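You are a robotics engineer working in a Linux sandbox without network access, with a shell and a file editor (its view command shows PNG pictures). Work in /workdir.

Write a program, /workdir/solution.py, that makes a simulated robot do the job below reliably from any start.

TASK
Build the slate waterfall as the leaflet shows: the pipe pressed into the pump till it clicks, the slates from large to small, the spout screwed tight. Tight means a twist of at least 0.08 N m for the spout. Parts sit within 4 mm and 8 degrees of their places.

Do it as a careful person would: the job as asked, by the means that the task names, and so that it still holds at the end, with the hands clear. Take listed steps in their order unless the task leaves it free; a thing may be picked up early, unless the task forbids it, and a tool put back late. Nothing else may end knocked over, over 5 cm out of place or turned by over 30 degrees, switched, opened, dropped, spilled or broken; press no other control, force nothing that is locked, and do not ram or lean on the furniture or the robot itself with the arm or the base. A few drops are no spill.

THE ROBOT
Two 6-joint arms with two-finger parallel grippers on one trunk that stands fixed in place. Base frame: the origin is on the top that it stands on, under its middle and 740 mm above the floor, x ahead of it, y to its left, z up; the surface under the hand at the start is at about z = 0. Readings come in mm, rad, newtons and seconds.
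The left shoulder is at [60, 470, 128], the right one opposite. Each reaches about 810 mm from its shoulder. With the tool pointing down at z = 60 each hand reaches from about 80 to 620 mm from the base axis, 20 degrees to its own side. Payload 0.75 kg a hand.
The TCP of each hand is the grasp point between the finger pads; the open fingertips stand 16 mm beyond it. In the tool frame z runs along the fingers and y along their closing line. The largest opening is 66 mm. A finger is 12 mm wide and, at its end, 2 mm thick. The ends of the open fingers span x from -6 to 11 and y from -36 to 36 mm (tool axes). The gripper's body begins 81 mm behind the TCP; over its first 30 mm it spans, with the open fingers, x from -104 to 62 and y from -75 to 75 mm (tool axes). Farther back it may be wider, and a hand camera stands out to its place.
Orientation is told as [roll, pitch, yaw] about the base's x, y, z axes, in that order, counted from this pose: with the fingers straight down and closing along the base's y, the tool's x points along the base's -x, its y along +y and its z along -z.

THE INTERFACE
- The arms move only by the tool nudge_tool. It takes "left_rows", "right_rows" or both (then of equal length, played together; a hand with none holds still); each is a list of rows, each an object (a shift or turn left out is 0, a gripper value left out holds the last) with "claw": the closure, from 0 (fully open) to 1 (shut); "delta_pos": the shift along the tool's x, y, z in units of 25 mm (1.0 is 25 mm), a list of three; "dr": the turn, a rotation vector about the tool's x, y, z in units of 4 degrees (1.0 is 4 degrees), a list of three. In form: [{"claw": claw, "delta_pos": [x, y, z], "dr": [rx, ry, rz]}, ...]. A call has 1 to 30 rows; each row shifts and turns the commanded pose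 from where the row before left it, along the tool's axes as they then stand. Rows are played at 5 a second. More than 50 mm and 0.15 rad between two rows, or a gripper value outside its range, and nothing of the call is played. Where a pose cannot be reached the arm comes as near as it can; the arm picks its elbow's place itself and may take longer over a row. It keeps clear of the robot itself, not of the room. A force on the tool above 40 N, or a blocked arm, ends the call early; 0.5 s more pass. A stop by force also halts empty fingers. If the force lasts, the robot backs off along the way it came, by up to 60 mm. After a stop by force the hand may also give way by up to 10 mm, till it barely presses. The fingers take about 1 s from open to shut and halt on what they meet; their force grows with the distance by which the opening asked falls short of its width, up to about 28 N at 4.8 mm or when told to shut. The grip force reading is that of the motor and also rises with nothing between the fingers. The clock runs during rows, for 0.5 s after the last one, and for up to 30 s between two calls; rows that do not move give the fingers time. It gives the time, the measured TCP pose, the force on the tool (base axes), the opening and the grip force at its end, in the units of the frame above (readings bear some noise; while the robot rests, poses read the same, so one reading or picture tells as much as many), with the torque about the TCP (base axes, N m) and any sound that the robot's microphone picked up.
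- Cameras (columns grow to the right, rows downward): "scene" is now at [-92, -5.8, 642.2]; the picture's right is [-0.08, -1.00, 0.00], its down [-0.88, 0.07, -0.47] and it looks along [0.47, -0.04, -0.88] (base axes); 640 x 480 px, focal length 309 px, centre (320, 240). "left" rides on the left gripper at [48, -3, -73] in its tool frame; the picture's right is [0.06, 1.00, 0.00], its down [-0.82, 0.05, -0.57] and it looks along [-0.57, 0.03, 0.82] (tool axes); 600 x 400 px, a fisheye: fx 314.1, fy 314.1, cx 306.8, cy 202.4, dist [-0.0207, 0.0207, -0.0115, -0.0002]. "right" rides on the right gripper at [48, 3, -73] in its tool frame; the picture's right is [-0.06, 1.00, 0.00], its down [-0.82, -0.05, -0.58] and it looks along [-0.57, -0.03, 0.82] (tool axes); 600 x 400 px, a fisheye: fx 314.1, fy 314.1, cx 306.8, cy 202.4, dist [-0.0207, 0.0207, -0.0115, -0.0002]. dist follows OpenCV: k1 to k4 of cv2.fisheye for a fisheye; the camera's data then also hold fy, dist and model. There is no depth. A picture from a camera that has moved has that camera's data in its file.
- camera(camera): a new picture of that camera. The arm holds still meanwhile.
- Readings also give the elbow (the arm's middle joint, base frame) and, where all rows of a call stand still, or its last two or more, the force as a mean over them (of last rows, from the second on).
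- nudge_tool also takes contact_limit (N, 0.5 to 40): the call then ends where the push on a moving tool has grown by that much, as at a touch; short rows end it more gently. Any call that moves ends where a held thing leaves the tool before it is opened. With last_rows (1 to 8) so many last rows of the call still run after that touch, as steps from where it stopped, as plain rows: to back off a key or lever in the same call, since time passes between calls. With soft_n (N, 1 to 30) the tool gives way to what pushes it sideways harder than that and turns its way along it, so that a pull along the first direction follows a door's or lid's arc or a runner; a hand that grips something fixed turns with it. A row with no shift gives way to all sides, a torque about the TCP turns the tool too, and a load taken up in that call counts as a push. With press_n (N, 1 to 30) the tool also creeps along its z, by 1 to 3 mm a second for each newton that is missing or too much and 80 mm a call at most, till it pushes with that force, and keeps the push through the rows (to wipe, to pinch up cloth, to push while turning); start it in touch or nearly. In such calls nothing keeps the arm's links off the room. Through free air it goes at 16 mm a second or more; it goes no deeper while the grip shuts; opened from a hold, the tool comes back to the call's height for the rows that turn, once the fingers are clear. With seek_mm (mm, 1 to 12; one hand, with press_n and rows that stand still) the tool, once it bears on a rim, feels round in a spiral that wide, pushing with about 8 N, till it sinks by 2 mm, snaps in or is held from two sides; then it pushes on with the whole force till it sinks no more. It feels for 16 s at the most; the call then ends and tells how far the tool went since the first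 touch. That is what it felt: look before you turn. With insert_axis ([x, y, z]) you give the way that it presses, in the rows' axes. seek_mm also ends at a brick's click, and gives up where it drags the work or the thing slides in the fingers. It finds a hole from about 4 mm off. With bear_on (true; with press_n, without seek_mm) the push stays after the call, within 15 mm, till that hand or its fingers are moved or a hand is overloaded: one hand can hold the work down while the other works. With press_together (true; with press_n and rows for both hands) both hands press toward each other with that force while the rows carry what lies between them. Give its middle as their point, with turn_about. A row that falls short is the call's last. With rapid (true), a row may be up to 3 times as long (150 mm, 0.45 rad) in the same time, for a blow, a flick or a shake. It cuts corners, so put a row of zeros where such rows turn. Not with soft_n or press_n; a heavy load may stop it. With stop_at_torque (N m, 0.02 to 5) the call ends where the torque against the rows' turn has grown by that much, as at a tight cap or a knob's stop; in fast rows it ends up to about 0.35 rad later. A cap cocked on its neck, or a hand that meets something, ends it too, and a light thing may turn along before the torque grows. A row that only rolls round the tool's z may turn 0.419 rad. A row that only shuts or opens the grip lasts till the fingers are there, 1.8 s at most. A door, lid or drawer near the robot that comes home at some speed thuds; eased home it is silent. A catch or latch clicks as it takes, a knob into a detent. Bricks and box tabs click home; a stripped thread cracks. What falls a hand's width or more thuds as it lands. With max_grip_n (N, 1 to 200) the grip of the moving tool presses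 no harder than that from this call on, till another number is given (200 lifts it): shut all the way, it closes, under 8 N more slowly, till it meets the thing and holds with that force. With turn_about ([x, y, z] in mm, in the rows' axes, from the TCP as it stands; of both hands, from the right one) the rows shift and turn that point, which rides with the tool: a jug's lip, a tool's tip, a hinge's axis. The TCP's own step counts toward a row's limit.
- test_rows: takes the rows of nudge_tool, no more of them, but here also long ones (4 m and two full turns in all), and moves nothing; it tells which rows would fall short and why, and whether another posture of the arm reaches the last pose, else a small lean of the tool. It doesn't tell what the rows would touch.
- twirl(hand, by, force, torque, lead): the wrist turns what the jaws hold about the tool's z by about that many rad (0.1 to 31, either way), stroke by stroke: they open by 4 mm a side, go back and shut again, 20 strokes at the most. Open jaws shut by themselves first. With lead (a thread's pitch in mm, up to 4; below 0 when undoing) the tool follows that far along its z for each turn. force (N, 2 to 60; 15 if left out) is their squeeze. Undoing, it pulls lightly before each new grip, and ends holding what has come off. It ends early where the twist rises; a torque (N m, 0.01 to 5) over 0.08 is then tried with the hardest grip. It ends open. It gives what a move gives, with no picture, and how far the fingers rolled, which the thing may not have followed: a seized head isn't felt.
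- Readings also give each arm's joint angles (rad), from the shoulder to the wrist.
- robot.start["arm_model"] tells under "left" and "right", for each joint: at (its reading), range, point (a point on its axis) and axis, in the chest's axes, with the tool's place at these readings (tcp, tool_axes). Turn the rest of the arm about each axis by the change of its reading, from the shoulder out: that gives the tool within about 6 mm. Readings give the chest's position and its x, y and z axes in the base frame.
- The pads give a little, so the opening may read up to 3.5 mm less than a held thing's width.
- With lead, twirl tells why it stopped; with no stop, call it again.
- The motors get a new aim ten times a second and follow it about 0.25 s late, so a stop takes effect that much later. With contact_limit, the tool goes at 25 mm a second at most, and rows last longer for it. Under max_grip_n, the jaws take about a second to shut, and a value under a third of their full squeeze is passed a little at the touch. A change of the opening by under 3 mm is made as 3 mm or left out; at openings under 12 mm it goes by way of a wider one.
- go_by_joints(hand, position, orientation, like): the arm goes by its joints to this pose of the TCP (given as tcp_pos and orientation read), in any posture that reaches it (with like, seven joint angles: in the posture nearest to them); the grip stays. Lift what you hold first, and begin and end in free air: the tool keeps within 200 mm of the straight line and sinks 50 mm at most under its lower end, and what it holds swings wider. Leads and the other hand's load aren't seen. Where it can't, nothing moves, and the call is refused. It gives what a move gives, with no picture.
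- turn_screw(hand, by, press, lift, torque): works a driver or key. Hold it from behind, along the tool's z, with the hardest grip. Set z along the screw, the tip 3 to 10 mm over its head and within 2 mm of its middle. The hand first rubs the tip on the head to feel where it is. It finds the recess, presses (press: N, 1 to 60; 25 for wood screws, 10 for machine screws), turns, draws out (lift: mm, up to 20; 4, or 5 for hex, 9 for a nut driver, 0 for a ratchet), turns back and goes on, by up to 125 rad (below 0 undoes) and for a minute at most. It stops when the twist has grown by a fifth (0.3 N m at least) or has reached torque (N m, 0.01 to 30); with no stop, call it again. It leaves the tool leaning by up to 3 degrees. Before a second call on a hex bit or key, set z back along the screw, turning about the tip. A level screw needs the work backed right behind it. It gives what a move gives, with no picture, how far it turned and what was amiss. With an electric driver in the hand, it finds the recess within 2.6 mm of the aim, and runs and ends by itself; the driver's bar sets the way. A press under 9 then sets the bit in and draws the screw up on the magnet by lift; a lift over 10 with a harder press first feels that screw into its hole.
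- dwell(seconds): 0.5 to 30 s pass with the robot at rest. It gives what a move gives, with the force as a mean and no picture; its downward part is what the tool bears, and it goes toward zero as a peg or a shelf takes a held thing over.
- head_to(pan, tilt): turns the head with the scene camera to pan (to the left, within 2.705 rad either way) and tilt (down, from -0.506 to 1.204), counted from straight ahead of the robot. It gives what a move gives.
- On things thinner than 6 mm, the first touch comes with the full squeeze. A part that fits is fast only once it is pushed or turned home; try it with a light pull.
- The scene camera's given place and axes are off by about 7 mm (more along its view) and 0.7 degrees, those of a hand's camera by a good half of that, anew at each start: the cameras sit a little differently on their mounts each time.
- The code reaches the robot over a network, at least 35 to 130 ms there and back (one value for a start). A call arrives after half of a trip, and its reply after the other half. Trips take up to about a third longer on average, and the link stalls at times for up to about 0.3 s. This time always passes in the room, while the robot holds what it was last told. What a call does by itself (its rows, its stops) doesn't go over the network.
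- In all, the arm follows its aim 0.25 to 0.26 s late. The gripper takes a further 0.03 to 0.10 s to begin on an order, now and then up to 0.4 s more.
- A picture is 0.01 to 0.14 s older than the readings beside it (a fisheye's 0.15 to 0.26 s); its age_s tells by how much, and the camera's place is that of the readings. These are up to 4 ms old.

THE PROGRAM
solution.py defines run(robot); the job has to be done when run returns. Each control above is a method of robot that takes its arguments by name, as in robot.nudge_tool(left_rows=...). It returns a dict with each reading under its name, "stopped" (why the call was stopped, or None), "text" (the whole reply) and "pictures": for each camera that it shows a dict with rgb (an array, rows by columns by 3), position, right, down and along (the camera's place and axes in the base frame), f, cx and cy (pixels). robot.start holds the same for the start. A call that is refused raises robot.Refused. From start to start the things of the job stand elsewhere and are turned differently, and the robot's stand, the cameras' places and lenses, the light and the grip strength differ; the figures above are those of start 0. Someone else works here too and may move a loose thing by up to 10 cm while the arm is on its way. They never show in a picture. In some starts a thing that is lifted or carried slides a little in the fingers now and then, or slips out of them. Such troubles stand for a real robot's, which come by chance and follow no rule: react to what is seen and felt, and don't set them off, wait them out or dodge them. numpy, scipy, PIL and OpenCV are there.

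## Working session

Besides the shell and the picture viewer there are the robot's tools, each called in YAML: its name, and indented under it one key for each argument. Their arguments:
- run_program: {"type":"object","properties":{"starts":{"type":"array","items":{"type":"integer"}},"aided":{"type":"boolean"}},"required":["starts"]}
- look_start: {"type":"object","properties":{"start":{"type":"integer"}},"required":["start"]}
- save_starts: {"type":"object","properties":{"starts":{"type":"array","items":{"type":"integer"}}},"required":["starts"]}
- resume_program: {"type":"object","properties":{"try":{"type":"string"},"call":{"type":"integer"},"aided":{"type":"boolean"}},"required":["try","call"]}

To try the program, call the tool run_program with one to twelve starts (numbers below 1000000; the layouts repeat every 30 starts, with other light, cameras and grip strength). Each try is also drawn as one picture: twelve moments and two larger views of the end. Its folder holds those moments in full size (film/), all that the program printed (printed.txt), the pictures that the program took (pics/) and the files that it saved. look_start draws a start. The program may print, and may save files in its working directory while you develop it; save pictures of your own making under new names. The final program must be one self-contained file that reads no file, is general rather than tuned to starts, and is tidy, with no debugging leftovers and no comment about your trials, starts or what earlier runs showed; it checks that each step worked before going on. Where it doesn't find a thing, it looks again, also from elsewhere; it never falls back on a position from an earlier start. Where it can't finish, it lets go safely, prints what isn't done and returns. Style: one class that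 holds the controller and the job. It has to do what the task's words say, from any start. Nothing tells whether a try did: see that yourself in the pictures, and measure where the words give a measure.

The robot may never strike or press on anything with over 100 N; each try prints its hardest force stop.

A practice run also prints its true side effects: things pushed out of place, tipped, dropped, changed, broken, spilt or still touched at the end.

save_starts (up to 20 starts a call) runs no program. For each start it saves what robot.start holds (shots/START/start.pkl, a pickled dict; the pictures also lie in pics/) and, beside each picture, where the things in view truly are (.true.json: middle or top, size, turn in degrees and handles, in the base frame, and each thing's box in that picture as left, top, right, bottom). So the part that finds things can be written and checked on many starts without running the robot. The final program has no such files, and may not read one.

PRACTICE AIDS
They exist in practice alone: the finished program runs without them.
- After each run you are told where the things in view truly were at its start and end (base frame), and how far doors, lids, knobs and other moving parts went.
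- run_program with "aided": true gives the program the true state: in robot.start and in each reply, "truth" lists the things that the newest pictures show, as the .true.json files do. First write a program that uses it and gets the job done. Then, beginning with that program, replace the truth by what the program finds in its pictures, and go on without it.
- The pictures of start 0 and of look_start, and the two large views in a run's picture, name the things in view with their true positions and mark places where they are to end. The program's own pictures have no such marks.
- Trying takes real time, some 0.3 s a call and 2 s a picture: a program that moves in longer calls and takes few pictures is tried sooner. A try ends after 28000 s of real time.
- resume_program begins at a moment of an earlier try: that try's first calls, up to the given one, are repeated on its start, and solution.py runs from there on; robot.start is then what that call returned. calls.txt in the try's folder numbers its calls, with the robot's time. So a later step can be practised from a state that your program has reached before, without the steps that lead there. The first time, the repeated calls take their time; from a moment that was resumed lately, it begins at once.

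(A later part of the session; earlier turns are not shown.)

```bash
cd /workdir; sed -n 1,420p src/g_job.py
```

```text
# ---------------------------------------------------------------- the job
# A check that fails raises a RuntimeError. After any trouble the hands are freed and the step is tried again.

PARKED = {hand: backward(hand, make_pose((115, side * 665, 300), tool_axes(side * 1.3)))
          for hand, side in zip(HANDS, (1, -1))}
SCENE_PANS = (-0.4, 0.05, 0.5)
CLUTTER_HEIGHT = 70
TRAVEL_HEIGHT = 100
CALIBRATION_VIEWS = ((0, 60, 330), (0, 85, 300), (-60, 65, 300), (60, 65, 300), (0, 42, 280), (-115, 70, 280),
                     (115, 70, 280), (-85, 45, 260), (85, 45, 260), (30, 40, 380), (-30, 40, 380), (0, 70, 400),
                     (0, 35, 450), (-40, 50, 330), (40, 50, 330), (160, 65, 280), (25, 35, 300), (-25, 35, 300),
                     (20, 50, 420), (-20, 50, 420), (40, 26, 350), (-20, 26, 430), (0, 26, 300), (0, 35, 360),
                     (0, 40, 480, 35), (0, 40, 480, -35), (0, 28, 420, 35), (0, 28, 420, -35), (25, 28, 480),
                     (-25, 28, 480), (0, 45, 520), (10, 35, 380, 25), (-10, 35, 380, -25))
TAP_OFFSETS = np.array([math.sqrt(k) * (turn(2, 2.4 * k) @ (1, 0, 0)) * (0.5, 0.35, 0) for k in range(30)])
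SINKS = [upright(0, 0, z) for z in (0, -4, -8, 4)]
SHIFTS = [upright(5, 0), upright(-5, 0),
          *(upright(0, 0, 0, angle) for size in np.radians([3, 6, 10, 16]) for angle in (size, -size))]
SWINGS = [upright(0, 0, 8) @ make_pose(rotation=turn(1, angle)) @ upright(0, 0, -8)
          for size in (0.12, 0.26, 0.4, 0.55) for angle in (size, -size)]
PAD = np.array([2.5, 0, 11])
PUSHES = (8, 15, 20, 25, 30)
STROKE_LEANS = np.radians([0, 10, 18, 26, 34, 42])
STROKE_STEP = math.radians(12)
MOST_TURN = 6 * 2 * math.pi
GRIP_SLACK = math.radians(2)
ATTEMPTS = 7


def leanings(pose):
    """The ways in which the pipe may lean from this foot."""
    return [make_pose(pose[:3, 3], from_rotvec([*lean, 0]) @ turn(2, yaw_of(pose)))
            for lean in [(0, 0), *circle(0.04, count=6), *circle(0.08, count=12)]]


def doubts(thing):
    """What one view leaves open, as poses to start from and a spread: how the pipe leans in its stand,
    or how far along its length, and which way round, a fallen part lies."""
    shape = SHAPES[thing.kind]
    if thing.kind == "pipe":
        return leanings(thing.pose), [1, 1, 0, 0.03, 0.03, 0]
    return [thing.pose @ upright(share * shape.size[0], 0, 0, yaw) for share in np.linspace(-0.25, 0.25, 11)
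            for yaw in (0, math.pi)], slide_spread(shape)


def resists(twists):
    """Whether the last few twists, noisy as they are, show a thread that is tight."""
    return any(sum(twists[-count:]) > 0.2 + 0.06 * count for count in range(1, 6))


class Builder:
    """Drives the two arms and builds the waterfall."""

    def __init__(self, robot):
        self.robot = robot
        self.random = np.random.default_rng(0)
        self.arms = {hand: Record(calibration=np.zeros(len(CALIBRATION_SPREAD)), sightings=[], held=None, parked=False)
                     for hand in HANDS}
        self.clicked = self.tight = False
        self.basin_lost = True
        self.note(robot.start)
        for hand, arm in self.arms.items():
            arm.aim = arm.q
            arm.mount = inverse(forward(hand, arm.q)) @ make_view(robot.start["pictures"][hand]).pose
        self.leaflets, self.stands, self.hints, self.refuted, self.loose, self.built = [], [], [], [], [], []
        self.basin = self.sighted_by = self.plan = None
        self.overviews, self.setbacks, self.remarks, self.tested = [], [], [], {}
        self.regions = dict.fromkeys(KIT, TABLE)
        self.wall = wall_behind(upright(470, 0))

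    # ------------------------------------------------------------ readings and moves

    def note(self, reply):
        self.clicked |= any(sound in str(reply.get("heard")) for sound in ("snap", "click"))
        for hand, arm in self.arms.items():
            axes = Rotation.from_euler("xyz", reply[f"{hand}_orientation"]).as_matrix() @ TOOL_DOWN
            coarse = np.delete(reply[f"{hand}_joint angles"], 2) * JOINT_SIGN[hand]
            fine = backward(hand, make_pose(reply[f"{hand}_tcp_pos"], axes))
            arm.q = fine if fine is not None and np.abs(fine - coarse).max() < 0.01 else coarse
            arm.opening, arm.force = reply[f"{hand}_grip_width"], np.array(reply[f"{hand}_contact_force"])
            arm.twist = -axes[:, 2] @ reply[f"{hand}_moment"]
        return reply

    def call(self, control, **arguments):
        """Uses one of the robot's controls and notes the readings that it gives."""
        try:
            return self.note(getattr(self.robot, control)(**arguments))
        except self.robot.Refused as refusal:
            raise RuntimeError(f"the robot refused {control}: {refusal}") from None

    def tool(self, hand):
        return make_pose(*true_tool(hand, self.arms[hand].q, self.arms[hand].calibration))

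    def joints_for(self, hand, pose):
        """The motor readings that truly put the tool at this pose, or None if the arm can't take it."""
        calibration = self.arms[hand].calibration
        q = backward(hand, inverse(base_error(hand, calibration)) @ pose)
        if q is None:
            return None
        q = q - joint_errors(q - calibration[:6], calibration)
        return q if self.allowed(q) else None

    @staticmethod
    def allowed(q):
        return bool(((q > JOINT_LOW) & (q < JOINT_HIGH)).all())

    def rows_along(self, hand, poses):
        """The rows that take the commanded pose through these poses."""
        poses = [forward(hand, self.arms[hand].aim), *poses]
        return [{"delta_pos": (step[:3, 3] / 25).tolist(), "dr": (to_rotvec(step[:3, :3]) / math.radians(4)).tolist()}
                for step in (inverse(before) @ after for before, after in zip(poses, poses[1:]))]

    def play(self, hand, path):
        """Sends the arm through a list of joint vectors, one for each row; too long a step gets more rows."""
        arm, poses = self.arms[hand], []
        for before, after in zip([arm.aim, *path], path):
            step = inverse(forward(hand, before)) @ forward(hand, after)
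            count = int(max(norm(step[:3, 3]) / 42, norm(to_rotvec(step[:3, :3])) / 0.125)) + 1
            poses += [forward(hand, q) for q in np.linspace(before, after, count + 1)[1:]]
        rows, arm.parked = self.rows_along(hand, poses), False
        for first in range(0, len(rows), 30):
            reply = self.call("nudge_tool", **{f"{hand}_rows": rows[first:first + 30]})
            if reply["stopped"] or "would meet" in reply["text"]:
                arm.aim = arm.q
                raise RuntimeError(f"the {hand} arm was stopped: {reply['stopped'] or 'too near to the robot'}")
        arm.aim = path[-1]

    def accepted(self, hand, path, opening):
        """Asks the robot whether it would go down along this path of joint vectors, given from the bottom up."""
        key = (hand, *np.round(path[0], 2), round(opening))
        if key not in self.tested:
            joints = [*np.linspace(self.arms[hand].aim, path[-1], 10)[1:], *path[::-1]]
            rows = [dict(row, claw=1 - opening / FULL_OPENING)
                    for row in self.rows_along(hand, [forward(hand, q) for q in joints])]
            try:
                self.tested[key] = "fall short" not in self.robot.test_rows(**{f"{hand}_rows": rows})["text"]
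            except self.robot.Refused:
                return False
        return self.tested[key]

    def sweep(self, hand, corners, pace=1.0):
        """Moves smoothly through joint vectors, straight from one to the next, and comes to rest."""
        corners = np.array([self.arms[hand].q, *corners])
        fine = np.vstack([corners[:1], *(np.linspace(a, b, 12)[1:] for a, b in zip(corners, corners[1:]))])
        tcp, axes = chain(hand, fine)[2:]
        swivels = norm(to_rotvec(axes[1:] @ axes[:-1].transpose(0, 2, 1)))
        effort = np.maximum(norm(np.diff(tcp, axis=0)) / 33, swivels / 0.1)
        along = np.r_[0, np.cumsum(effort + 1e-6)] / pace
        speeds = np.minimum(1, 0.35 * np.arange(1, math.ceil(along[-1]) + 4))
        speeds = np.minimum(speeds, speeds[::-1])
        marks = np.r_[0, np.cumsum(speeds) / speeds.sum()] * along[-1]
        path = np.stack([np.interp(marks, along, joint) for joint in fine.T], 1)
        aims = path[1:] + lead(hand, path[1:], way_of(np.diff(path, axis=0)))
        self.play(hand, [*aims, aims[-1]])

    def rezero(self, hand):
        """Sets the commanded pose anew, since rows only tell steps from it."""
        aim = self.arms[hand].aim
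        pose = forward(hand, aim)
        orientation = Rotation.from_matrix(pose[:3, :3] @ TOOL_DOWN).as_euler("xyz")
        self.call("go_by_joints", hand=hand, position=pose[:3, 3].tolist(), orientation=orientation.tolist(),
                  like=np.insert(aim * JOINT_SIGN[hand], 2, 0).tolist())

    def set_opening(self, hand, opening, **options):
        row = {"claw": float(np.clip(1 - opening / FULL_OPENING, 0, 1))}
        self.call("nudge_tool", **{f"{hand}_rows": [row, row]}, **options)

    def slide(self, hand, pose, pace=0.7):
        """Moves the tool along a straight line."""
        start = self.tool(hand)
        swivel = to_rotvec(pose[:3, :3] @ start[:3, :3].T)
        count = int(norm(pose[:3, 3] - start[:3, 3]) // 15) + 1
        path = [self.joints_for(hand, make_pose(start[:3, 3] + share * (pose - start)[:3, 3],
                                                from_rotvec(share * swivel) @ start[:3, :3]))
                for share in np.arange(1, count + 1) / count]
        if any(q is None for q in path):
            raise RuntimeError(f"the {hand} arm can't reach along its line")
        self.sweep(hand, path, pace)

    def steer(self, hand, pose, point=(0, 0, 0), held_up=math.inf):
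        """One small, exact step toward a pose; tells by how much `point` of the tool has missed its place.
        If that stays less than `held_up` too high, what each joint lacks trims its lead for further steps."""
        arm, goal = self.arms[hand], self.joints_for(hand, pose)
        if goal is None:
            raise RuntimeError(f"the {hand} arm can't reach its goal")
        way = way_of(goal - arm.q)
        shares = np.array([1 + way, 1 - way]) / 2
        self.play(hand, [goal + lead(hand, goal, way) + (shares * arm.trim).sum(0)])
        miss = apply(self.tool(hand), point) - apply(pose, point)
        if miss[2] < held_up:
            arm.trim += 0.35 * shares * np.clip(goal - arm.q, -0.008, 0.008)
        return miss

    def begin_steering(self, hand):
        self.rezero(hand)
        self.arms[hand].trim = np.zeros((2, 6))

    # ------------------------------------------------------------ free space

    def screens(self, *without):
        """The boxes of all known things but these."""
        things = [thing for thing in (*self.leaflets, *self.stands, *self.loose, *self.built)
                  if not any(thing is x for x in without)]
        return [box for thing in things for box in boxes_of(thing, any(thing is x for x in self.loose))]

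    def obstacles(self, *without):
        return [*FIXTURES, self.wall, *self.screens(*without)]

    def clearance(self, hand, path, boxes, balls, floor=-100.0):
        """For each joint vector, how far the arm keeps from the boxes and above the floor."""
        path = np.atleast_2d(path)
        centres, radii = arm_balls(hand, path + joint_errors(path, self.arms[hand].calibration), balls)
        return np.minimum(gaps(centres, radii, boxes), centres[..., 2] - radii - floor).min(1)

    def balls(self, hand):
        arm = self.arms[hand]
        return np.vstack([hand_balls(arm.opening)] + ([balls_of(arm.held.kind, arm.held.pose)] if arm.held else []))

    def route(self, hand, goal):
        """Joint vectors to pass on the way to the goal, well clear of everything; None if there is no such way."""
        start, boxes, balls = self.arms[hand].q, self.obstacles(), self.balls(hand)
        ends = self.clearance(hand, [start, goal], boxes, balls, CLUTTER_HEIGHT)
        if ends[1] < 8:
            return None
        for attempt in range(80):
            shares = ([], [0.5], [0.15, 0.85])[min(attempt, 2 - attempt % 2)]
            middles = [start + (goal - start) * share for share in shares]
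            lift = self.random.uniform(0, 0.6) * np.array([0, -1, 0, 0, 0.6, 0])
            corners = np.array([start, *(q + lift + self.random.normal(size=6) * attempt / 250 for q in middles), goal])
            if not self.allowed(corners[1:]):
                continue
            path = np.vstack([np.linspace(a, b, int(np.abs(b - a).max() / 0.05) + 3)
                              for a, b in zip(corners, corners[1:])])
            along = np.r_[0, np.cumsum(norm(np.diff(chain(hand, path)[2], axis=0)))]
            needed = np.minimum(np.minimum(ends[0] - 3 + 0.15 * along, ends[1] - 3 + 0.15 * (along[-1] - along)), 28)
            if (self.clearance(hand, path, boxes, balls, CLUTTER_HEIGHT) >= needed).all():
                return corners[1:]
        return None

    def travel(self, hand, goal):
        """Takes the arm to these joint angles, the other one being parked. Tells whether there was a way."""
        if goal is None:
            return False
        corners = self.route(hand, goal)
        if corners is None:
            return False
        if goal is not PARKED[hand]:
            self.park(OTHER[hand])
        self.sweep(hand, corners, 0.85 if self.arms[hand].held else 1.0)
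        if np.abs(self.arms[hand].q - goal).max() > 0.05:
            self.rezero(hand)
        return True

    def park(self, hand):
        if not self.arms[hand].parked:
            if not self.travel(hand, PARKED[hand]):
                raise RuntimeError(f"the {hand} arm finds no way to its rest")
            self.arms[hand].parked = True

    # ------------------------------------------------------------ pictures

    def picture(self, hand):
        arm = self.arms[hand]
        self.call("dwell", seconds=0.5)
        view = make_view(self.robot.camera(camera=hand)["pictures"][hand])
        fine = backward(hand, view.pose @ inverse(arm.mount))
        arm.q = fine if fine is not None and np.abs(fine - arm.q).max() < 0.01 else arm.q
        view.hand, view.q, view.mount = hand, arm.q, arm.mount
        view.pose = true_mount(arm.mount, arm.calibration)
        for side in (1, -1):
            hide(view, (FINGER_CORNERS + (0, arm.opening / 2, 0)) * (1, side, 1), 3 if arm.sightings else 15)
        view.pose = self.tool(hand) @ view.pose
        hide_robot(view, self.arms)
        return view

    def look(self, hand, point, options):
        """A picture of a point from the first of the options that the arm can take; None if it can take none.
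        Each is the azimuth from the arm's own direction and the elevation in degrees, the distance, and perhaps
        an angle by which the camera aims past the point."""
        arm = self.arms[hand]
        eye = true_mount(arm.mount, arm.calibration)[:3, 3]
        outward = math.atan2(*(point - SHOULDER[hand])[1::-1])
        for option in options:
            azimuth, elevation, distance, past = (*option, 0)[:4]
            heading, slope = outward + math.radians(azimuth), math.radians(elevation)
            axes = tool_axes(heading + math.radians(past), math.radians(65 + abs(past) / 3) - slope)
            sight = turn(2, heading) @ (math.cos(slope), 0, -math.sin(slope))
            q = self.joints_for(hand, make_pose(point - distance * sight - axes @ eye, axes))
            if q is not None and self.clearance(hand, q, self.obstacles(), self.balls(hand), CLUTTER_HEIGHT)[0] > 22 \
                    and self.travel(hand, q):
                if arm.held is None and arm.opening < FULL_OPENING - 4:
                    self.set_opening(hand, FULL_OPENING)
                return self.picture(hand)
        return None

    def look_down(self, hand, point, distance):
        """A picture from above, a little different each time."""
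        aside, higher = self.random.uniform(-1, 1, 2) * (15, 5)
        options = [(azimuth + aside, elevation + higher, distance + extra) for elevation in (70, 60, 80, 50, 42)
                   for extra in (0, 50, 110) for azimuth in (0, 50, -50, 100, -100, 150, -150)]
        return self.look(hand, point, options)

    def look_aslant(self, hand, point, distance, side):
        """A picture from one side, a little different each time."""
        aside, higher = self.random.uniform(-1, 1, 2) * (7, 3)
        options = [(side * azimuth + aside, elevation + higher, distance + extra) for extra in (0, 40, 90)
                   for elevation in (50, 42, 60, 35) for azimuth in (45, 65, 30, 90, 15, 120)]
        return self.look(hand, point, options)

    # ------------------------------------------------------------ finding things

    def survey(self):
        """Takes stock of the table with the scene camera."""
        for hand in HANDS:
            self.park(hand)
        views = []
        for pan in SCENE_PANS:
            self.call("head_to", pan=pan, tilt=1.0)
            self.call("dwell", seconds=0.5)
            views.append(make_view(self.robot.camera(camera="scene")["pictures"]["scene"]))
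            hide_robot(views[-1], self.arms)
        if not self.leaflets:
            self.locate_leaflets(views)
        self.add_hints(views)
        if self.basin_lost:
            self.locate_basin(max(gather(views, "basin"), key=lambda hint: hint.score, default=None))
        self.overviews = views
        for view in views:
            self.mark_strangers(view)

    def mark_strangers(self, view):
        """Notes for each pixel whether it shows, or lies next to, something that isn't known."""
        unexplained = Record(lens=view.lens, pose=view.pose, free=clutter(view))
        for box in (*FEET, *self.screens(), make_box(self.basin.pose, SHAPES["basin"].size)):
            half = 1.08 * (box.half + box.rounding) + (10, 10, 1)
            unit = prism(circle(2, count=12) if box.cylinder else rectangle(2, 2), -1, 1)
            hide(unexplained, apply(inverse(box.frame), unit * half))
        speck = np.ones((5, 5) if view.hand else (1, 1))
        solid = cv2.erode(cv2.morphologyEx(unexplained.free, cv2.MORPH_CLOSE, speck), speck)
        view.strangers = cv2.dilate(solid, np.ones((13, 13) if view.hand else (5, 5)))

    def locate_leaflets(self, views):
        """Finds the job's leaflet, which stands before the wall, and those of the kits to either side."""
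        for corners in [(400, -350), (640, 550)], [(400, -1200), (640, -450)], [(230, 700), (480, 1250)]:
            hint = max(gather(views, "leaflet", corners), key=lambda hint: hint.score, default=None)
            if hint and hint.score > 0.3:
                self.leaflets.append(hint)
                if corners[0][1] < 0 < corners[1][1]:
                    self.wall = wall_behind(hint.pose)

    def locate_basin(self, hint):
        """Takes the best hint for the basin, at first or after it has been moved."""
        if hint and hint.score > 0.45:
            if self.basin is None:
                self.basin = Record(kind="basin", pose=hint.pose, step=None)
                self.built.append(self.basin)
            self.move_work(nearest_stance("basin", hint.pose, self.basin.pose))
            self.sort_hints()
        elif self.basin is None:
            raise RuntimeError("the basin wasn't found")
        self.basin_lost = False

    def lose_basin(self, trouble):
        self.basin_lost, self.sighted_by = True, None
        raise RuntimeError(trouble)

    def wanted(self, kind):
        return KIT[standing(kind)] - sum(thing.kind == standing(kind) for thing in self.built)

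    def add_hints(self, views, corners=TABLE, kinds=KIT):
        """Notes where the parts that are still wanted may be, each looked for in its own region."""
        for view in views:
            for leaflet in self.leaflets:
                hide(view, apply(leaflet.pose, LEAFLET_CORNERS), 1)
        for kind, region in self.regions.items():
            if standing(kind) in kinds and self.wanted(kind):
                self.hints += [hint for hint in gather(views, kind, np.clip(corners, *region))
                               if sum(old.kind == kind and apart(hint, old) < 20 for old in self.refuted) < 2]
        self.sort_hints()

    def sort_hints(self):
        """Takes the best hints that don't contradict each other for the loose things."""
        self.loose = []
        for hint in sorted(self.hints, key=lambda hint: -hint.score):
            if hint.score > 0.45 and len(self.at_hand(standing(hint.kind))) < self.wanted(hint.kind) \
                    and not any(overlap(hint, thing) for thing in self.loose + self.built):
                self.loose.append(hint)

    def at_hand(self, kind):
        return [thing for thing in self.loose if standing(thing.kind) == kind]

    def forget(self, thing, kinds=SHAPES):
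        self.hints = [hint for hint in self.hints if hint.kind not in kinds or apart(hint, thing) > 20]
        self.sort_hints()

    def nearer_hand(self, point):
        return min(HANDS, key=lambda hand: norm(point[:2] - SHOULDER[hand][:2]))

    def find(self, kind):
        """A loose thing of this kind, confirmed from close by. Looks again, and from elsewhere, as needed."""
        searches = self.searches(kind)
        while True:
            if self.at_hand(kind):
                thing = max(self.at_hand(kind), key=lambda thing: thing.score)
                if self.confirm(self.nearer_hand(thing.pose[:3, 3]), thing):
                    return thing
            elif not next(searches, False):
                raise RuntimeError(f"no {kind} was found")

    def searches(self, kind):
        """Each turn of this generator looks for hints in one more way."""
        self.survey()
        yield True
        beyond = self.basin.pose[:2, 3] * (1, 1.2) + (130, 0)
        for x, y in [beyond, (130, 660), (230, 470), (230, -470), (380, 620), (400, 330), (150, 220), (150, -220),
                     (400, -250), (600, -250), (400, 0), (600, 330), (420, -500), (100, 0), (130, -640)]:
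            self.scan(np.array([min(x, 560), y, 0.0]), kind)
            yield True
```

```bash
cd /workdir; sed -n 420,860p src/g_job.py
```

```text
            yield True

    def scan(self, point, kind):
        """Looks for parts of one kind round a point of the table."""
        self.calibrate(self.nearer_hand(point))
        view = self.look_down(self.nearer_hand(point), point, 290)
        if view:
            self.add_hints([view], point[:2] + [[-220], [220]], [kind])

    def confirm(self, hand, thing):
        """Looks at a thing from close by and corrects its pose. If it isn't there, what is there is noted instead."""
        self.calibrate(hand)
        shape = SHAPES[thing.kind]
        point, distance = apply(thing.pose, 0.6 * shape.size[2] * UP), 180 + 0.5 * max(shape.size)
        side = self.random.choice((1, -1))
        aslant = thing.kind in ("pump", "pipe", "cup", *FALLEN)
        view = self.look_aslant(hand, point, distance, side) if aslant else None
        view = view or self.look_down(hand, point, distance)
        found, thing.views = view and self.recognise(view, thing, 22, 180), [view] if view else []
        if found and standing(thing.kind) == "pump":
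            thing.views += filter(None, [self.look_aslant(hand, point, distance, -side),
                                         self.look_down(hand, point, distance)])
            thing.kind, thing.pose = tell_face(thing.views, thing.pose, self.screens(thing))
        elif found and thing.kind in ("pipe", *FALLEN):
            thing.views += filter(None, [self.look_aslant(hand, point, distance, -side)])
            result = self.best_fit(thing.views, shape, thing, *doubts(thing))
            thing.pose, found = result.pose, thing.kind == "pipe" or result.support > 0.55
        if found:
            for other in self.loose:
                if other is not thing and apart(other, thing) < 220:
                    self.recognise(view, other, 16, 12)
            for view in thing.views:
                self.mark_strangers(view)
        else:
            self.refuted.append(Record(kind=thing.kind, pose=thing.pose))
            self.forget(thing, [thing.kind])
            self.add_hints(thing.views[:1], thing.pose[:2, 3] + [[-140], [140]])
        return found

    def recognise(self, view, thing, reach, swivel):
        """Corrects a thing's pose if the view shows it within `reach` mm and `swivel` degrees of that pose."""
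        alike = likeness(beside_table(view), SHAPES[thing.kind])
        found = locate(view, thing.kind, thing.pose, reach, swivel, alike, self.screens(thing))
        if found.score > 0.5:
            thing.pose, thing.score = found.pose, 1 + found.score
        return found.score > 0.5

    def best_fit(self, views, shape, thing, starts, spread):
        return max((fit(views, shape, start, spread, (6, 4, 3, 2, 2), self.screens(thing)) for start in starts),
                   key=lambda result: result.support)

    # ------------------------------------------------------------ calibration and the work in progress

    def sight_basin(self, view, pose, reach):
        """The best fit of the basin near this pose, in a view whose own pose is in doubt."""
        shape, screens, results = SHAPES["basin"], self.screens(self.basin), []
        for share in (-0.045, -0.015, 0.015, 0.045):
            start = shifted(pose, share * (pose[:3, 3] - view.pose[:3, 3]))
            start = search(view, shape, start, reach, np.radians(np.arange(-6, 7, 2)), motion="swing")
            results.append(fit([view], shape, start, [30, 30, 15, 0.05, 0.05, 0.1], (6, 4, 3, 2, 2), screens))
        return max(results, key=lambda result: result.support)

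    def repose(self, view):
        """Gives a hand's view the pose that follows from the calibration as it now stands."""
        arm = self.arms[view.hand]
        view.pose = make_pose(*true_tool(view.hand, view.q, arm.calibration)) @ true_mount(arm.mount, arm.calibration)

    def calibrate(self, hand):
        """Finds the errors of an arm's joints and of its camera's mount from views of the basin, once."""
        arm = self.arms[hand]
        if arm.sightings:
            return
        site, views, sightings = make_site(self.basin.pose, 1.5 if self.sighted_by else 15), [], []
        arm.calibration[:] = 0
        for option in CALIBRATION_VIEWS:
            view = self.look(hand, apply(upright(*site.place), 30 * UP), [option]) if len(views) < 9 else None
            result = view and self.sight_basin(view, upright(*site.place), 30 if len(views) > 1 else 60)
            if result and result.support > 0.62 and result.seen > 0.4:
                views.append(view)
                sightings.append(make_sighting(result.matches[0], site))
                adjust(sightings, arm.calibration)
        for index, view in enumerate(views):
            self.repose(view)
            result = fit([view], SHAPES["basin"], upright(*site.place), [5, 5, 5, 0.02, 0.02, 0.02], (4, 3, 2, 2),
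                         self.screens(self.basin))
            if result.support > 0.62:
                sightings[index] = make_sighting(result.matches[0], site)
        while len(sightings) >= 5:
            errors = adjust(sightings, arm.calibration)
            if max(errors) < 0.7:
                arm.sightings = sightings
                if self.sighted_by is None:
                    self.move_work(upright(*site.place))
                return
            del sightings[np.argmax(errors)]
        arm.calibration[:] = 0
        self.lose_basin(f"the {hand} hand's views of the basin don't agree")

    def move_work(self, pose):
        """Gives the basin a new pose, and all that is built in it."""
        change = pose @ inverse(self.basin.pose)
        for thing in self.built:
            thing.pose = pose if thing is self.basin else change @ thing.pose

    def part(self, kind):
        return next((thing for thing in self.built if thing.kind == kind), None)

    def inspect(self, hand):
        """Two views of the work from different sides. They update the basin, the calibration and the pipe."""
        self.calibrate(hand)
        arm, shape, pipe = self.arms[hand], SHAPES["basin"], self.part("pipe")
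        point, distance = (apply(self.basin.pose, 130 * UP), 215) if pipe else (apply(self.basin.pose, 35 * UP), 210)
        views = []
        for side in (1, -1):
            view = self.look_aslant(hand, point, distance, side)
            if view is None:
                raise RuntimeError(f"the {hand} hand can't get a view of the basin")
            views.append(view)
        starts = [search(view, shape, self.basin.pose, 12, np.radians([-2, -1, 0, 1, 2])) for view in views]
        results = [fit(views, shape, start, slide_spread(shape), screens=self.screens(self.basin))
                   for start in (self.basin.pose, *starts)]
        self.move_work(max(results, key=lambda result: result.support).pose)
        site = make_site(self.basin.pose)
        results = [fit([view], shape, self.basin.pose, [2, 2, 2, 0.01, 0.01, 0.01], screens=self.screens(self.basin))
                   for view in views]
        if min(result.support for result in results) < 0.55:
            self.lose_basin("the basin isn't where it was")
        arm.sightings += [make_sighting(result.matches[0], site) for result in results]
        adjust(arm.sightings, arm.calibration)
        self.move_work(upright(*site.place))
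        for view in views:
            self.repose(view)
        self.sighted_by = hand
        watched = ("pump",) if not pipe else ("deck", SLATES[-1]) if self.part("spout") else ("deck", "pipe")
        for thing in self.built[1:]:
            thing.views = []
            if thing is self.built[-1] or thing.kind in watched:
                self.measure(views, thing)

    def measure(self, views, thing):
        """Fits a built part, starting from its place, and notes whether it is seen there."""
        shape = SHAPES.get(f"built {thing.kind}", SHAPES[thing.kind])
        starts = [nearest_stance(thing.kind, self.goal(thing.step), thing.pose)]
        spread = [2, 2, 2, 0.02, 0.02, 0 if shape.round else 0.08]
        if thing.kind == "pipe":
            starts, spread = leanings(starts[0]), [0.7, 0.7, 0.7, 0.03, 0.03, 0]
        if thing.kind in SLATES:
            starts = [starts[0] @ upright(0, 0, 0, yaw) for yaw in np.linspace(-1.5, 1.5, 21)]
        if thing.kind == "spout":
            starts = [search(view, shape, shifted(starts[0], rise * UP), 14) for rise in (0, 3.5, 7) for view in views]
        result = self.best_fit(views, shape, thing, starts, spread)
        thing.seen, thing.views = result.support > 0.45, views
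        thing.pose = result.pose if thing.seen else starts[0]

    # ------------------------------------------------------------ choosing a grip

    def opening_for(self, hand, path, grip, boxes):
        """How wide the fingers may open round a part along this path, and how far the arm then keeps from the boxes."""
        for spare in (16, 11, 7):
            opening = min(grip.width + spare, FULL_OPENING) if grip.width else 0
            gap = self.clearance(hand, path, boxes, hand_balls(opening)).min()
            if gap > 3 or gap < -5:
                break
        return opening, gap

    def shaft(self, hand, tool, height):
        """The joint vectors from just under this pose of the tool up by `height`; None if the arm can't take them."""
        path = [self.joints_for(hand, shifted(tool, rise * UP)) for rise in np.linspace(-3, height, 4)]
        return None if any(q is None for q in path) else np.array(path)

    def access(self, hand, kind, pose, grip, top, boxes, carried=True):
        """The cost of coming straight down from height `top` to a part at `pose`; infinite if that can't be done."""
        path = self.shaft(hand, pose @ grip.pose, top - pose[2, 3]) if grip.pose[2, 2] < -0.6 else None
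        if path is None:
            return math.inf
        opening, gap = self.opening_for(hand, path, grip, boxes)
        balls = np.vstack([hand_balls(opening), balls_of(kind, inverse(grip.pose))]) if carried else hand_balls(opening)
        room = gaps(*arm_balls(hand, path, hand_balls(opening)), GUARDS).min()
        if gap < 0.5 or room < -15 or self.clearance(hand, path[-1], boxes, balls)[0] < 10:
            return math.inf
        if room < 28 and not self.accepted(hand, path, min(opening + 6, FULL_OPENING)):
            return math.inf
        stretch = max(0, 0.9 - path[:, 2].min()) * 3 + max(0, 0.55 - path[:, 4].min()) * 4
        strain = stretch + norm(path[0, [3, 5]] * (0.35, 0.18))
        return 10 / (gap + 1.5) + 8 / max(opening - grip.width, 4) - 0.5 + strain + 0.08 * max(0, 15 - room)

    def best_pick(self, hand, thing, grip):
        """The cheapest (cost, stance) for taking a loose thing with this grip."""
        boxes = self.obstacles(thing)
        options = [(self.access(hand, thing.kind, pose, grip, TRAVEL_HEIGHT, boxes) + self.crowding(thing, pose, grip),
                    pose) for pose in stances(thing.kind, thing.pose)]
        return min(options, key=lambda option: option[0])

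    def crowding(self, thing, pose, grip):
        """A cost for unknown things that show where the hand would come down; close views count the most."""
        balls = hand_balls(min(grip.width + 16, FULL_OPENING))
        points = apply(pose @ grip.pose, balls[:, :3])[:, None] + (balls[:, 3, None, None] + 3) * UNDERSIDE
        points = points[points[..., 2] < CLUTTER_HEIGHT]
        strange, shown = np.zeros(len(points)), 0.05
        for view in (*getattr(thing, "views", ()), *self.overviews):
            uv = pixels(view, points)
            weight = sample(view.free, uv) * (1 if view.hand else 0.1)
            strange, shown = strange + weight * sample(view.strangers, uv), shown + weight
        return 1.5 * np.sort(strange / shown * np.minimum(1, (CLUTTER_HEIGHT - points[:, 2]) / 30))[-6:].sum()

    def best_place(self, hand, step, grip, pose=None, top=None):
        """The cheapest (cost, stance) for setting a part in its place with this grip, or for gripping it at `pose`."""
        boxes, carried, top = self.surroundings(step), pose is None, top or self.hover_height(step)
        pose = shifted(self.goal(step), (step.rest - step.place[2, 3]) * UP) if carried else pose
        return min(((self.access(hand, step.kind, stance, grip, top, boxes, carried), stance)
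                    for stance in stances(step.kind, pose)), key=lambda option: option[0])

    def surroundings(self, step):
        """What the hand has to keep clear of at a part's place."""
        beside = ("basin", "cup") if step.kind in ("pipe", "spout") else ("basin", "cup", "pipe", "spout")
        return self.obstacles(*(thing for thing in self.built if thing.kind not in beside or thing.step is step))

    @staticmethod
    def hover_height(step):
        return PIPE_TOP + 25 if step.guide == "pipe" else TRAVEL_HEIGHT + 20 * (step.kind == "cup")

    def goal(self, step):
        """Where a part is to end: over the middle of its guide, and turned with the basin."""
        base = self.part("deck").pose if step.guide == "deck" else self.basin.pose
        goal = upright(*base[:2, 3], 0, yaw_of(base)) @ step.place
        if step.guide == "pump":
            pump = self.part("pump").pose
            goal = upright(*apply(pump, 34 * UP)[:2], goal[2, 3], yaw_of(pump))
        return self.on_pipe(goal) if step.guide == "pipe" else goal

    def on_pipe(self, pose):
        """The pose, shifted sideways onto the pipe's axis."""
        pipe = self.part("pipe").pose
        along = np.clip((pose[2, 3] + 5 - pipe[2, 3]) / pipe[2, 2], 0, 158)
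        return make_pose(np.r_[apply(pipe, along * UP)[:2], pose[2, 3]], pose[:3, :3])

    def cheapest(self, hold, pick, place=lambda hand, grip: (0, None)):
        """The best hand and grip, given what the pick and the placing cost with each; None if none will do.
        Hands and leans that have had trouble in this step count as dearer."""
        best = None
        for hand, way, lean in itertools.product(HANDS, hold.ways, hold.leans):
            grip = make_grip(hold, lean, *way)
            troubled = [plan.grip.lean for plan in self.setbacks if plan and plan.hand == hand]
            bias = grip.cost + 0.3 * (hand != self.sighted_by) + 0.4 * len(troubled) + 0.6 * troubled.count(lean) ** 2
            pick_cost, start = pick(hand, grip)
            if pick_cost + bias < (best.cost if best else math.inf):
                place_cost, end = place(hand, grip)
                if pick_cost + place_cost + bias < (best.cost if best else math.inf):
                    best = Record(cost=pick_cost + place_cost + bias, hand=hand, grip=grip, start=start, end=end)
        return best

    def plan_direct(self, thing, step):
        return self.cheapest(HOLDS[thing.kind], lambda hand, grip: self.best_pick(hand, thing, grip),
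                             lambda hand, grip: self.best_place(hand, step, rolled(grip, thing.kind, step.kind)))

    def free_spots(self, thing, kinds):
        """Places on the table that are clear of everything and near to both arms, the best first.
        Each is given as the ways in which the thing may lie there, as one of these kinds."""
        boxes, radius = self.obstacles(thing), math.hypot(*SHAPES[thing.kind].size[:2]) / 2
        spots = table_grid(25, [(75, -325), (450, 326)])
        room = gaps(spots + 12 * UP, radius, boxes + [make_box(self.basin.pose, SHAPES["basin"].size)])
        reach = np.max([norm(spots[:, :2] - SHOULDER[hand][:2]) for hand in HANDS], axis=0)
        strewn = sum(sample(blur(view.strangers, 0.25 * radius + 3), pixels(view, spots)) for view in self.overviews)
        merit = np.where(room > 20, np.minimum(room, 70) - 0.3 * reach - 50 * strewn, -math.inf)
        for _ in range(8):
            if merit.max() > -math.inf:
                spot = spots[merit.argmax()]
                merit[norm(spots - spot) < 70] = -math.inf
                yield [Record(kind=kind, pose=upright(*spot, yaw)) for kind in kinds
                       for yaw in np.radians(np.arange(0, 360 / SHAPES[kind].symmetry, 45))]

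    def plan_relay(self, thing, step):
        """A move to a free spot on the table from which the thing can be taken to its place.
        A fallen part may be turned toward standing on the way."""
        def pick(hand, grip):
            return self.best_pick(hand, thing, grip)

        best, hold = None, HOLDS[thing.kind]
        usual = self.cheapest(hold, pick)
        cramped = not usual or usual.cost > 5
        makeshift = cramped and thing.kind in MAKESHIFTS and self.cheapest(MAKESHIFTS[thing.kind], pick)
        if makeshift and (not usual or makeshift.cost + 2 < usual.cost):
            hold = MAKESHIFTS[thing.kind]
        kinds = [kind for kind in dict.fromkeys([righter(thing.kind), thing.kind]) if kind != "pipe"]
        for spot in self.free_spots(thing, kinds) if usual or makeshift else ():
            for there in spot:
                first = self.cheapest(hold, pick, lambda hand, grip: self.best_pick(
                    hand, there, rolled(grip, thing.kind, there.kind)))
                if first:
                    second = self.plan_direct(there, step)
                    first.cost += min(second.cost if second else math.inf, DETOURS.get(there.kind, math.inf))
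                    if first.cost < (best.cost if best else math.inf):
                        best, best.kind = first, there.kind
            if best and best.cost < 6:
                break
        return best

    def plan_drag(self, slate):
        """A straight pull, with the shut fingertips in a slate's hole, to where there is more room round it."""
        boxes, points, options = self.obstacles(slate), balls_of(slate.kind, slate.pose)[:, :3], []
        for way in level(np.vstack([circle(2 * length, count=16) for length in (70, 120)]), 0):
            end, room = slate.pose[:3, 3] + way, gaps(points + np.linspace((0, 0, 0), way, 7)[:, None], 0, boxes).min(1)
            if room.min() > min(room[0], 6) - 1 and end[0] > 40:
                reach = max(norm(end[:2] - SHOULDER[hand][:2]) for hand in HANDS)
                options.append((min(room[-1], gaps(end, 0, GUARDS) - 30, 50) - 0.1 * (reach + norm(way)), way))
        for _, way in sorted(options, key=lambda option: -option[0])[:6]:
            def pull(hand, grip):
                return min(((sum(self.access(hand, slate.kind, pose, grip, TRAVEL_HEIGHT, boxes, False)
                                 for pose in (stance, shifted(stance, way))), stance)
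                            for stance in stances(slate.kind, slate.pose)), key=lambda option: option[0])

            plan = self.cheapest(HOOK, pull)
            if plan:
                plan.end = shifted(plan.start, way)
                return plan
        return None

    # ------------------------------------------------------------ taking hold

    def approach(self, thing, plan, top):
        """Brings the open fingers down round a thing, from where it would hang at height `top`. Returns its stance."""
        def tool(rise):
            return thing.pose @ upright(0, 0, rise) @ stance @ plan.grip.pose

        hand, self.plan, stance = plan.hand, plan, inverse(thing.pose) @ plan.start
        lift = top - plan.start[2, 3]
        if not any(self.travel(hand, self.joints_for(hand, tool(lift + extra))) for extra in (0, 30, 60)):
            raise RuntimeError(f"the {hand} arm finds no way to the {thing.kind}")
        self.slide(hand, tool(52))
        self.begin_steering(hand)
        self.sight_closely(self.picture(hand), thing)
        self.open_round(hand, tool(0), plan.grip, thing)
        for rise in (40, 30, 22, 15, 9, 4, 0):
            if self.steer(hand, tool(rise), PAD)[2] > 4 and self.arms[hand].force[2] > 7:
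                raise RuntimeError(f"the fingers met something on their way to the {thing.kind}")
        return thing.pose @ stance

    def sight_closely(self, view, thing):
        """Corrects a thing's pose by a view from just over it, together with its earlier views if they agree."""
        shape, wobble = SHAPES[thing.kind], 0.02 * (thing.kind == "pipe")
        spread = np.array([3, 3, 1.5, wobble, wobble, 0 if shape.round else 0.05])
        starts = [thing.pose, search(view, shape, thing.pose, 7)]
        joint = self.best_fit([*thing.views, view], shape, thing, starts, spread)
        alone = self.best_fit([view], shape, thing, starts, spread * (1, 1, 0.4, 0.3, 0.3, 1))
        if alone.support < 0.4:
            raise RuntimeError(f"the {thing.kind} isn't where it was")
        thing.pose = joint.pose if joint.matches[-1].agree.mean() > alone.support - 0.1 else alone.pose

    def open_round(self, hand, tool, grip, thing):
        """Opens the fingers as wide as is safe round a thing, for the tool at this pose and above it."""
        step, path = getattr(thing, "step", None), self.shaft(hand, tool, 50)
        boxes = self.surroundings(step) if step else self.obstacles(thing)
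        self.set_opening(hand, self.opening_for(hand, self.arms[hand].q if path is None else path, grip, boxes)[0])

    def shut(self, hand, grip, kind):
        self.set_opening(hand, 0, max_grip_n=grip.squeeze)
        self.call("dwell", seconds=0.7)
        if not max(min(grip.width, SHAPES[kind].size[1]) - 7, 2) < self.arms[hand].opening < grip.width + 4:
            raise RuntimeError(f"the fingers didn't get the {kind}")

    def pick(self, thing, plan, top=TRAVEL_HEIGHT):
        """Takes a thing and lifts it to height `top`."""
        hand, arm = plan.hand, self.arms[plan.hand]
        stance = self.approach(thing, plan, max(top, thing.pose[2, 3] + 52))
        self.shut(hand, plan.grip, thing.kind)
        arm.held = Record(kind=thing.kind, pose=inverse(self.tool(hand)) @ stance, width=arm.opening, grip=plan.grip,
                          support=None)
        arm.held.pose[1, 3] = inverse(plan.grip.pose)[1, 3]
        if thing.kind == "pipe":
            self.clicked = False
            self.stands = [Record(kind="stand", pose=upright(*stance[:2, 3], 0, yaw_of(stance)))]
        self.built = [other for other in self.built if other is not thing]
        self.forget(thing)
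        self.rise(hand, top - thing.pose[2, 3])
        self.check_hold(hand)

    def drag(self, slate, plan):
        """Hooks the shut fingertips into a slate's hole and pulls it over the table."""
        start = self.approach(slate, plan, TRAVEL_HEIGHT) @ plan.grip.pose
        way = (plan.end - plan.start)[:3, 3] * (1, 1, 0)
        for step in np.linspace((0, 0, 0), way, int(norm(way) / 6))[1:]:
            if norm(self.steer(plan.hand, shifted(start, step), PAD)[:2]) > 6:
                raise RuntimeError(f"the {slate.kind} doesn't follow the pull")
            slate.pose[:2, 3] = plan.start[:2, 3] + step[:2]
        self.rise(plan.hand, TRAVEL_HEIGHT)

    def plan_regrip(self, thing, hold, top, **placing):
        """A plan for gripping a part that is built in, with a hand that has inspected it."""
        def pick(hand, grip):
            return self.best_place(hand, thing.step, grip, thing.pose, top)

        plan = self.cheapest(HOLDS[hold], pick, **placing)
        if plan is None:
            raise RuntimeError(f"no hand can reach the {thing.kind} in its place")
        if plan.hand != self.sighted_by:
            self.inspect(plan.hand)
            plan.start = nearest_stance(thing.kind, thing.pose, plan.start)
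        return plan

    def check_hold(self, hand, free=True):
        """Sees that the part is still in the fingers, and how it lies there. Most likely it has stayed or slid
        along its height; where it hangs `free`, a shift or a swing can be seen too."""
        arm = self.arms[hand]
        held, shape = arm.held, SHAPES.get(f"held {arm.held.kind}", SHAPES[arm.held.kind])
        view = self.picture(hand)
        if arm.opening < held.width - 5:
            raise RuntimeError(f"the {held.kind} has slipped out of the fingers")
        tool, screens, usual = self.tool(hand), self.screens(), held.support or 0.75
        loose = np.array([2, 2, 2, 0.05, 0.05, 0 if shape.round else 0.05])
        firm = loose * (0, 1, 1, 1, 0, 0) if held.kind in ("pipe", "spacer", "spout") else loose

        def fitted(pose, spread, reaches=(10, 7, 5, 3, 2, 2)):
            return fit([view], shape, tool @ pose, spread, reaches, screens)

        best = fitted(held.pose, firm) if held.support is None else fitted(held.pose, 0.03 * firm, (2, 2))
        enough, shown = np.clip(best.support + 0.3, 0.5, usual - 0.15), 0.6 * best.seen
        slid = [held.pose @ sink for sink in SINKS]
        turned = [swing @ held.pose for swing in SWINGS] + [held.pose @ shift for shift in SHIFTS] if free else []
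        for starts, spread, margin in (slid, firm, 0.08), (turned, loose, 0.15):
            rivals = [fitted(start, spread) for start in starts if best.support < usual - 0.15]
            better = [rival for rival in rivals
                      if rival.seen > shown and rival.support > max(best.support + margin, enough)]
            best = max(better, key=lambda result: result.support, default=best)
        if best.support > min(enough, usual - 0.2):
            held.pose, held.support = inverse(tool) @ best.pose, np.clip(best.support, 0.7, 0.9)
        held.askew = best.support < 0.35 or norm(to_rotvec((held.pose @ held.grip.pose)[:3, :3])) > 0.2
        return view

    def held_pose(self, hand):
        return self.tool(hand) @ self.arms[hand].held.pose

    def rise(self, hand, height):
        self.slide(hand, shifted(self.tool(hand), height * UP))

    def let_go(self, hand, thing, top):
        """Opens the fingers a little and draws the hand straight up, till it is as if the thing hung at `top`."""
        arm, height = self.arms[hand], self.held_pose(hand)[2, 3]
        self.open_round(hand, self.tool(hand), arm.held.grip, thing)
        arm.held = None
        self.rise(hand, top - height)
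```

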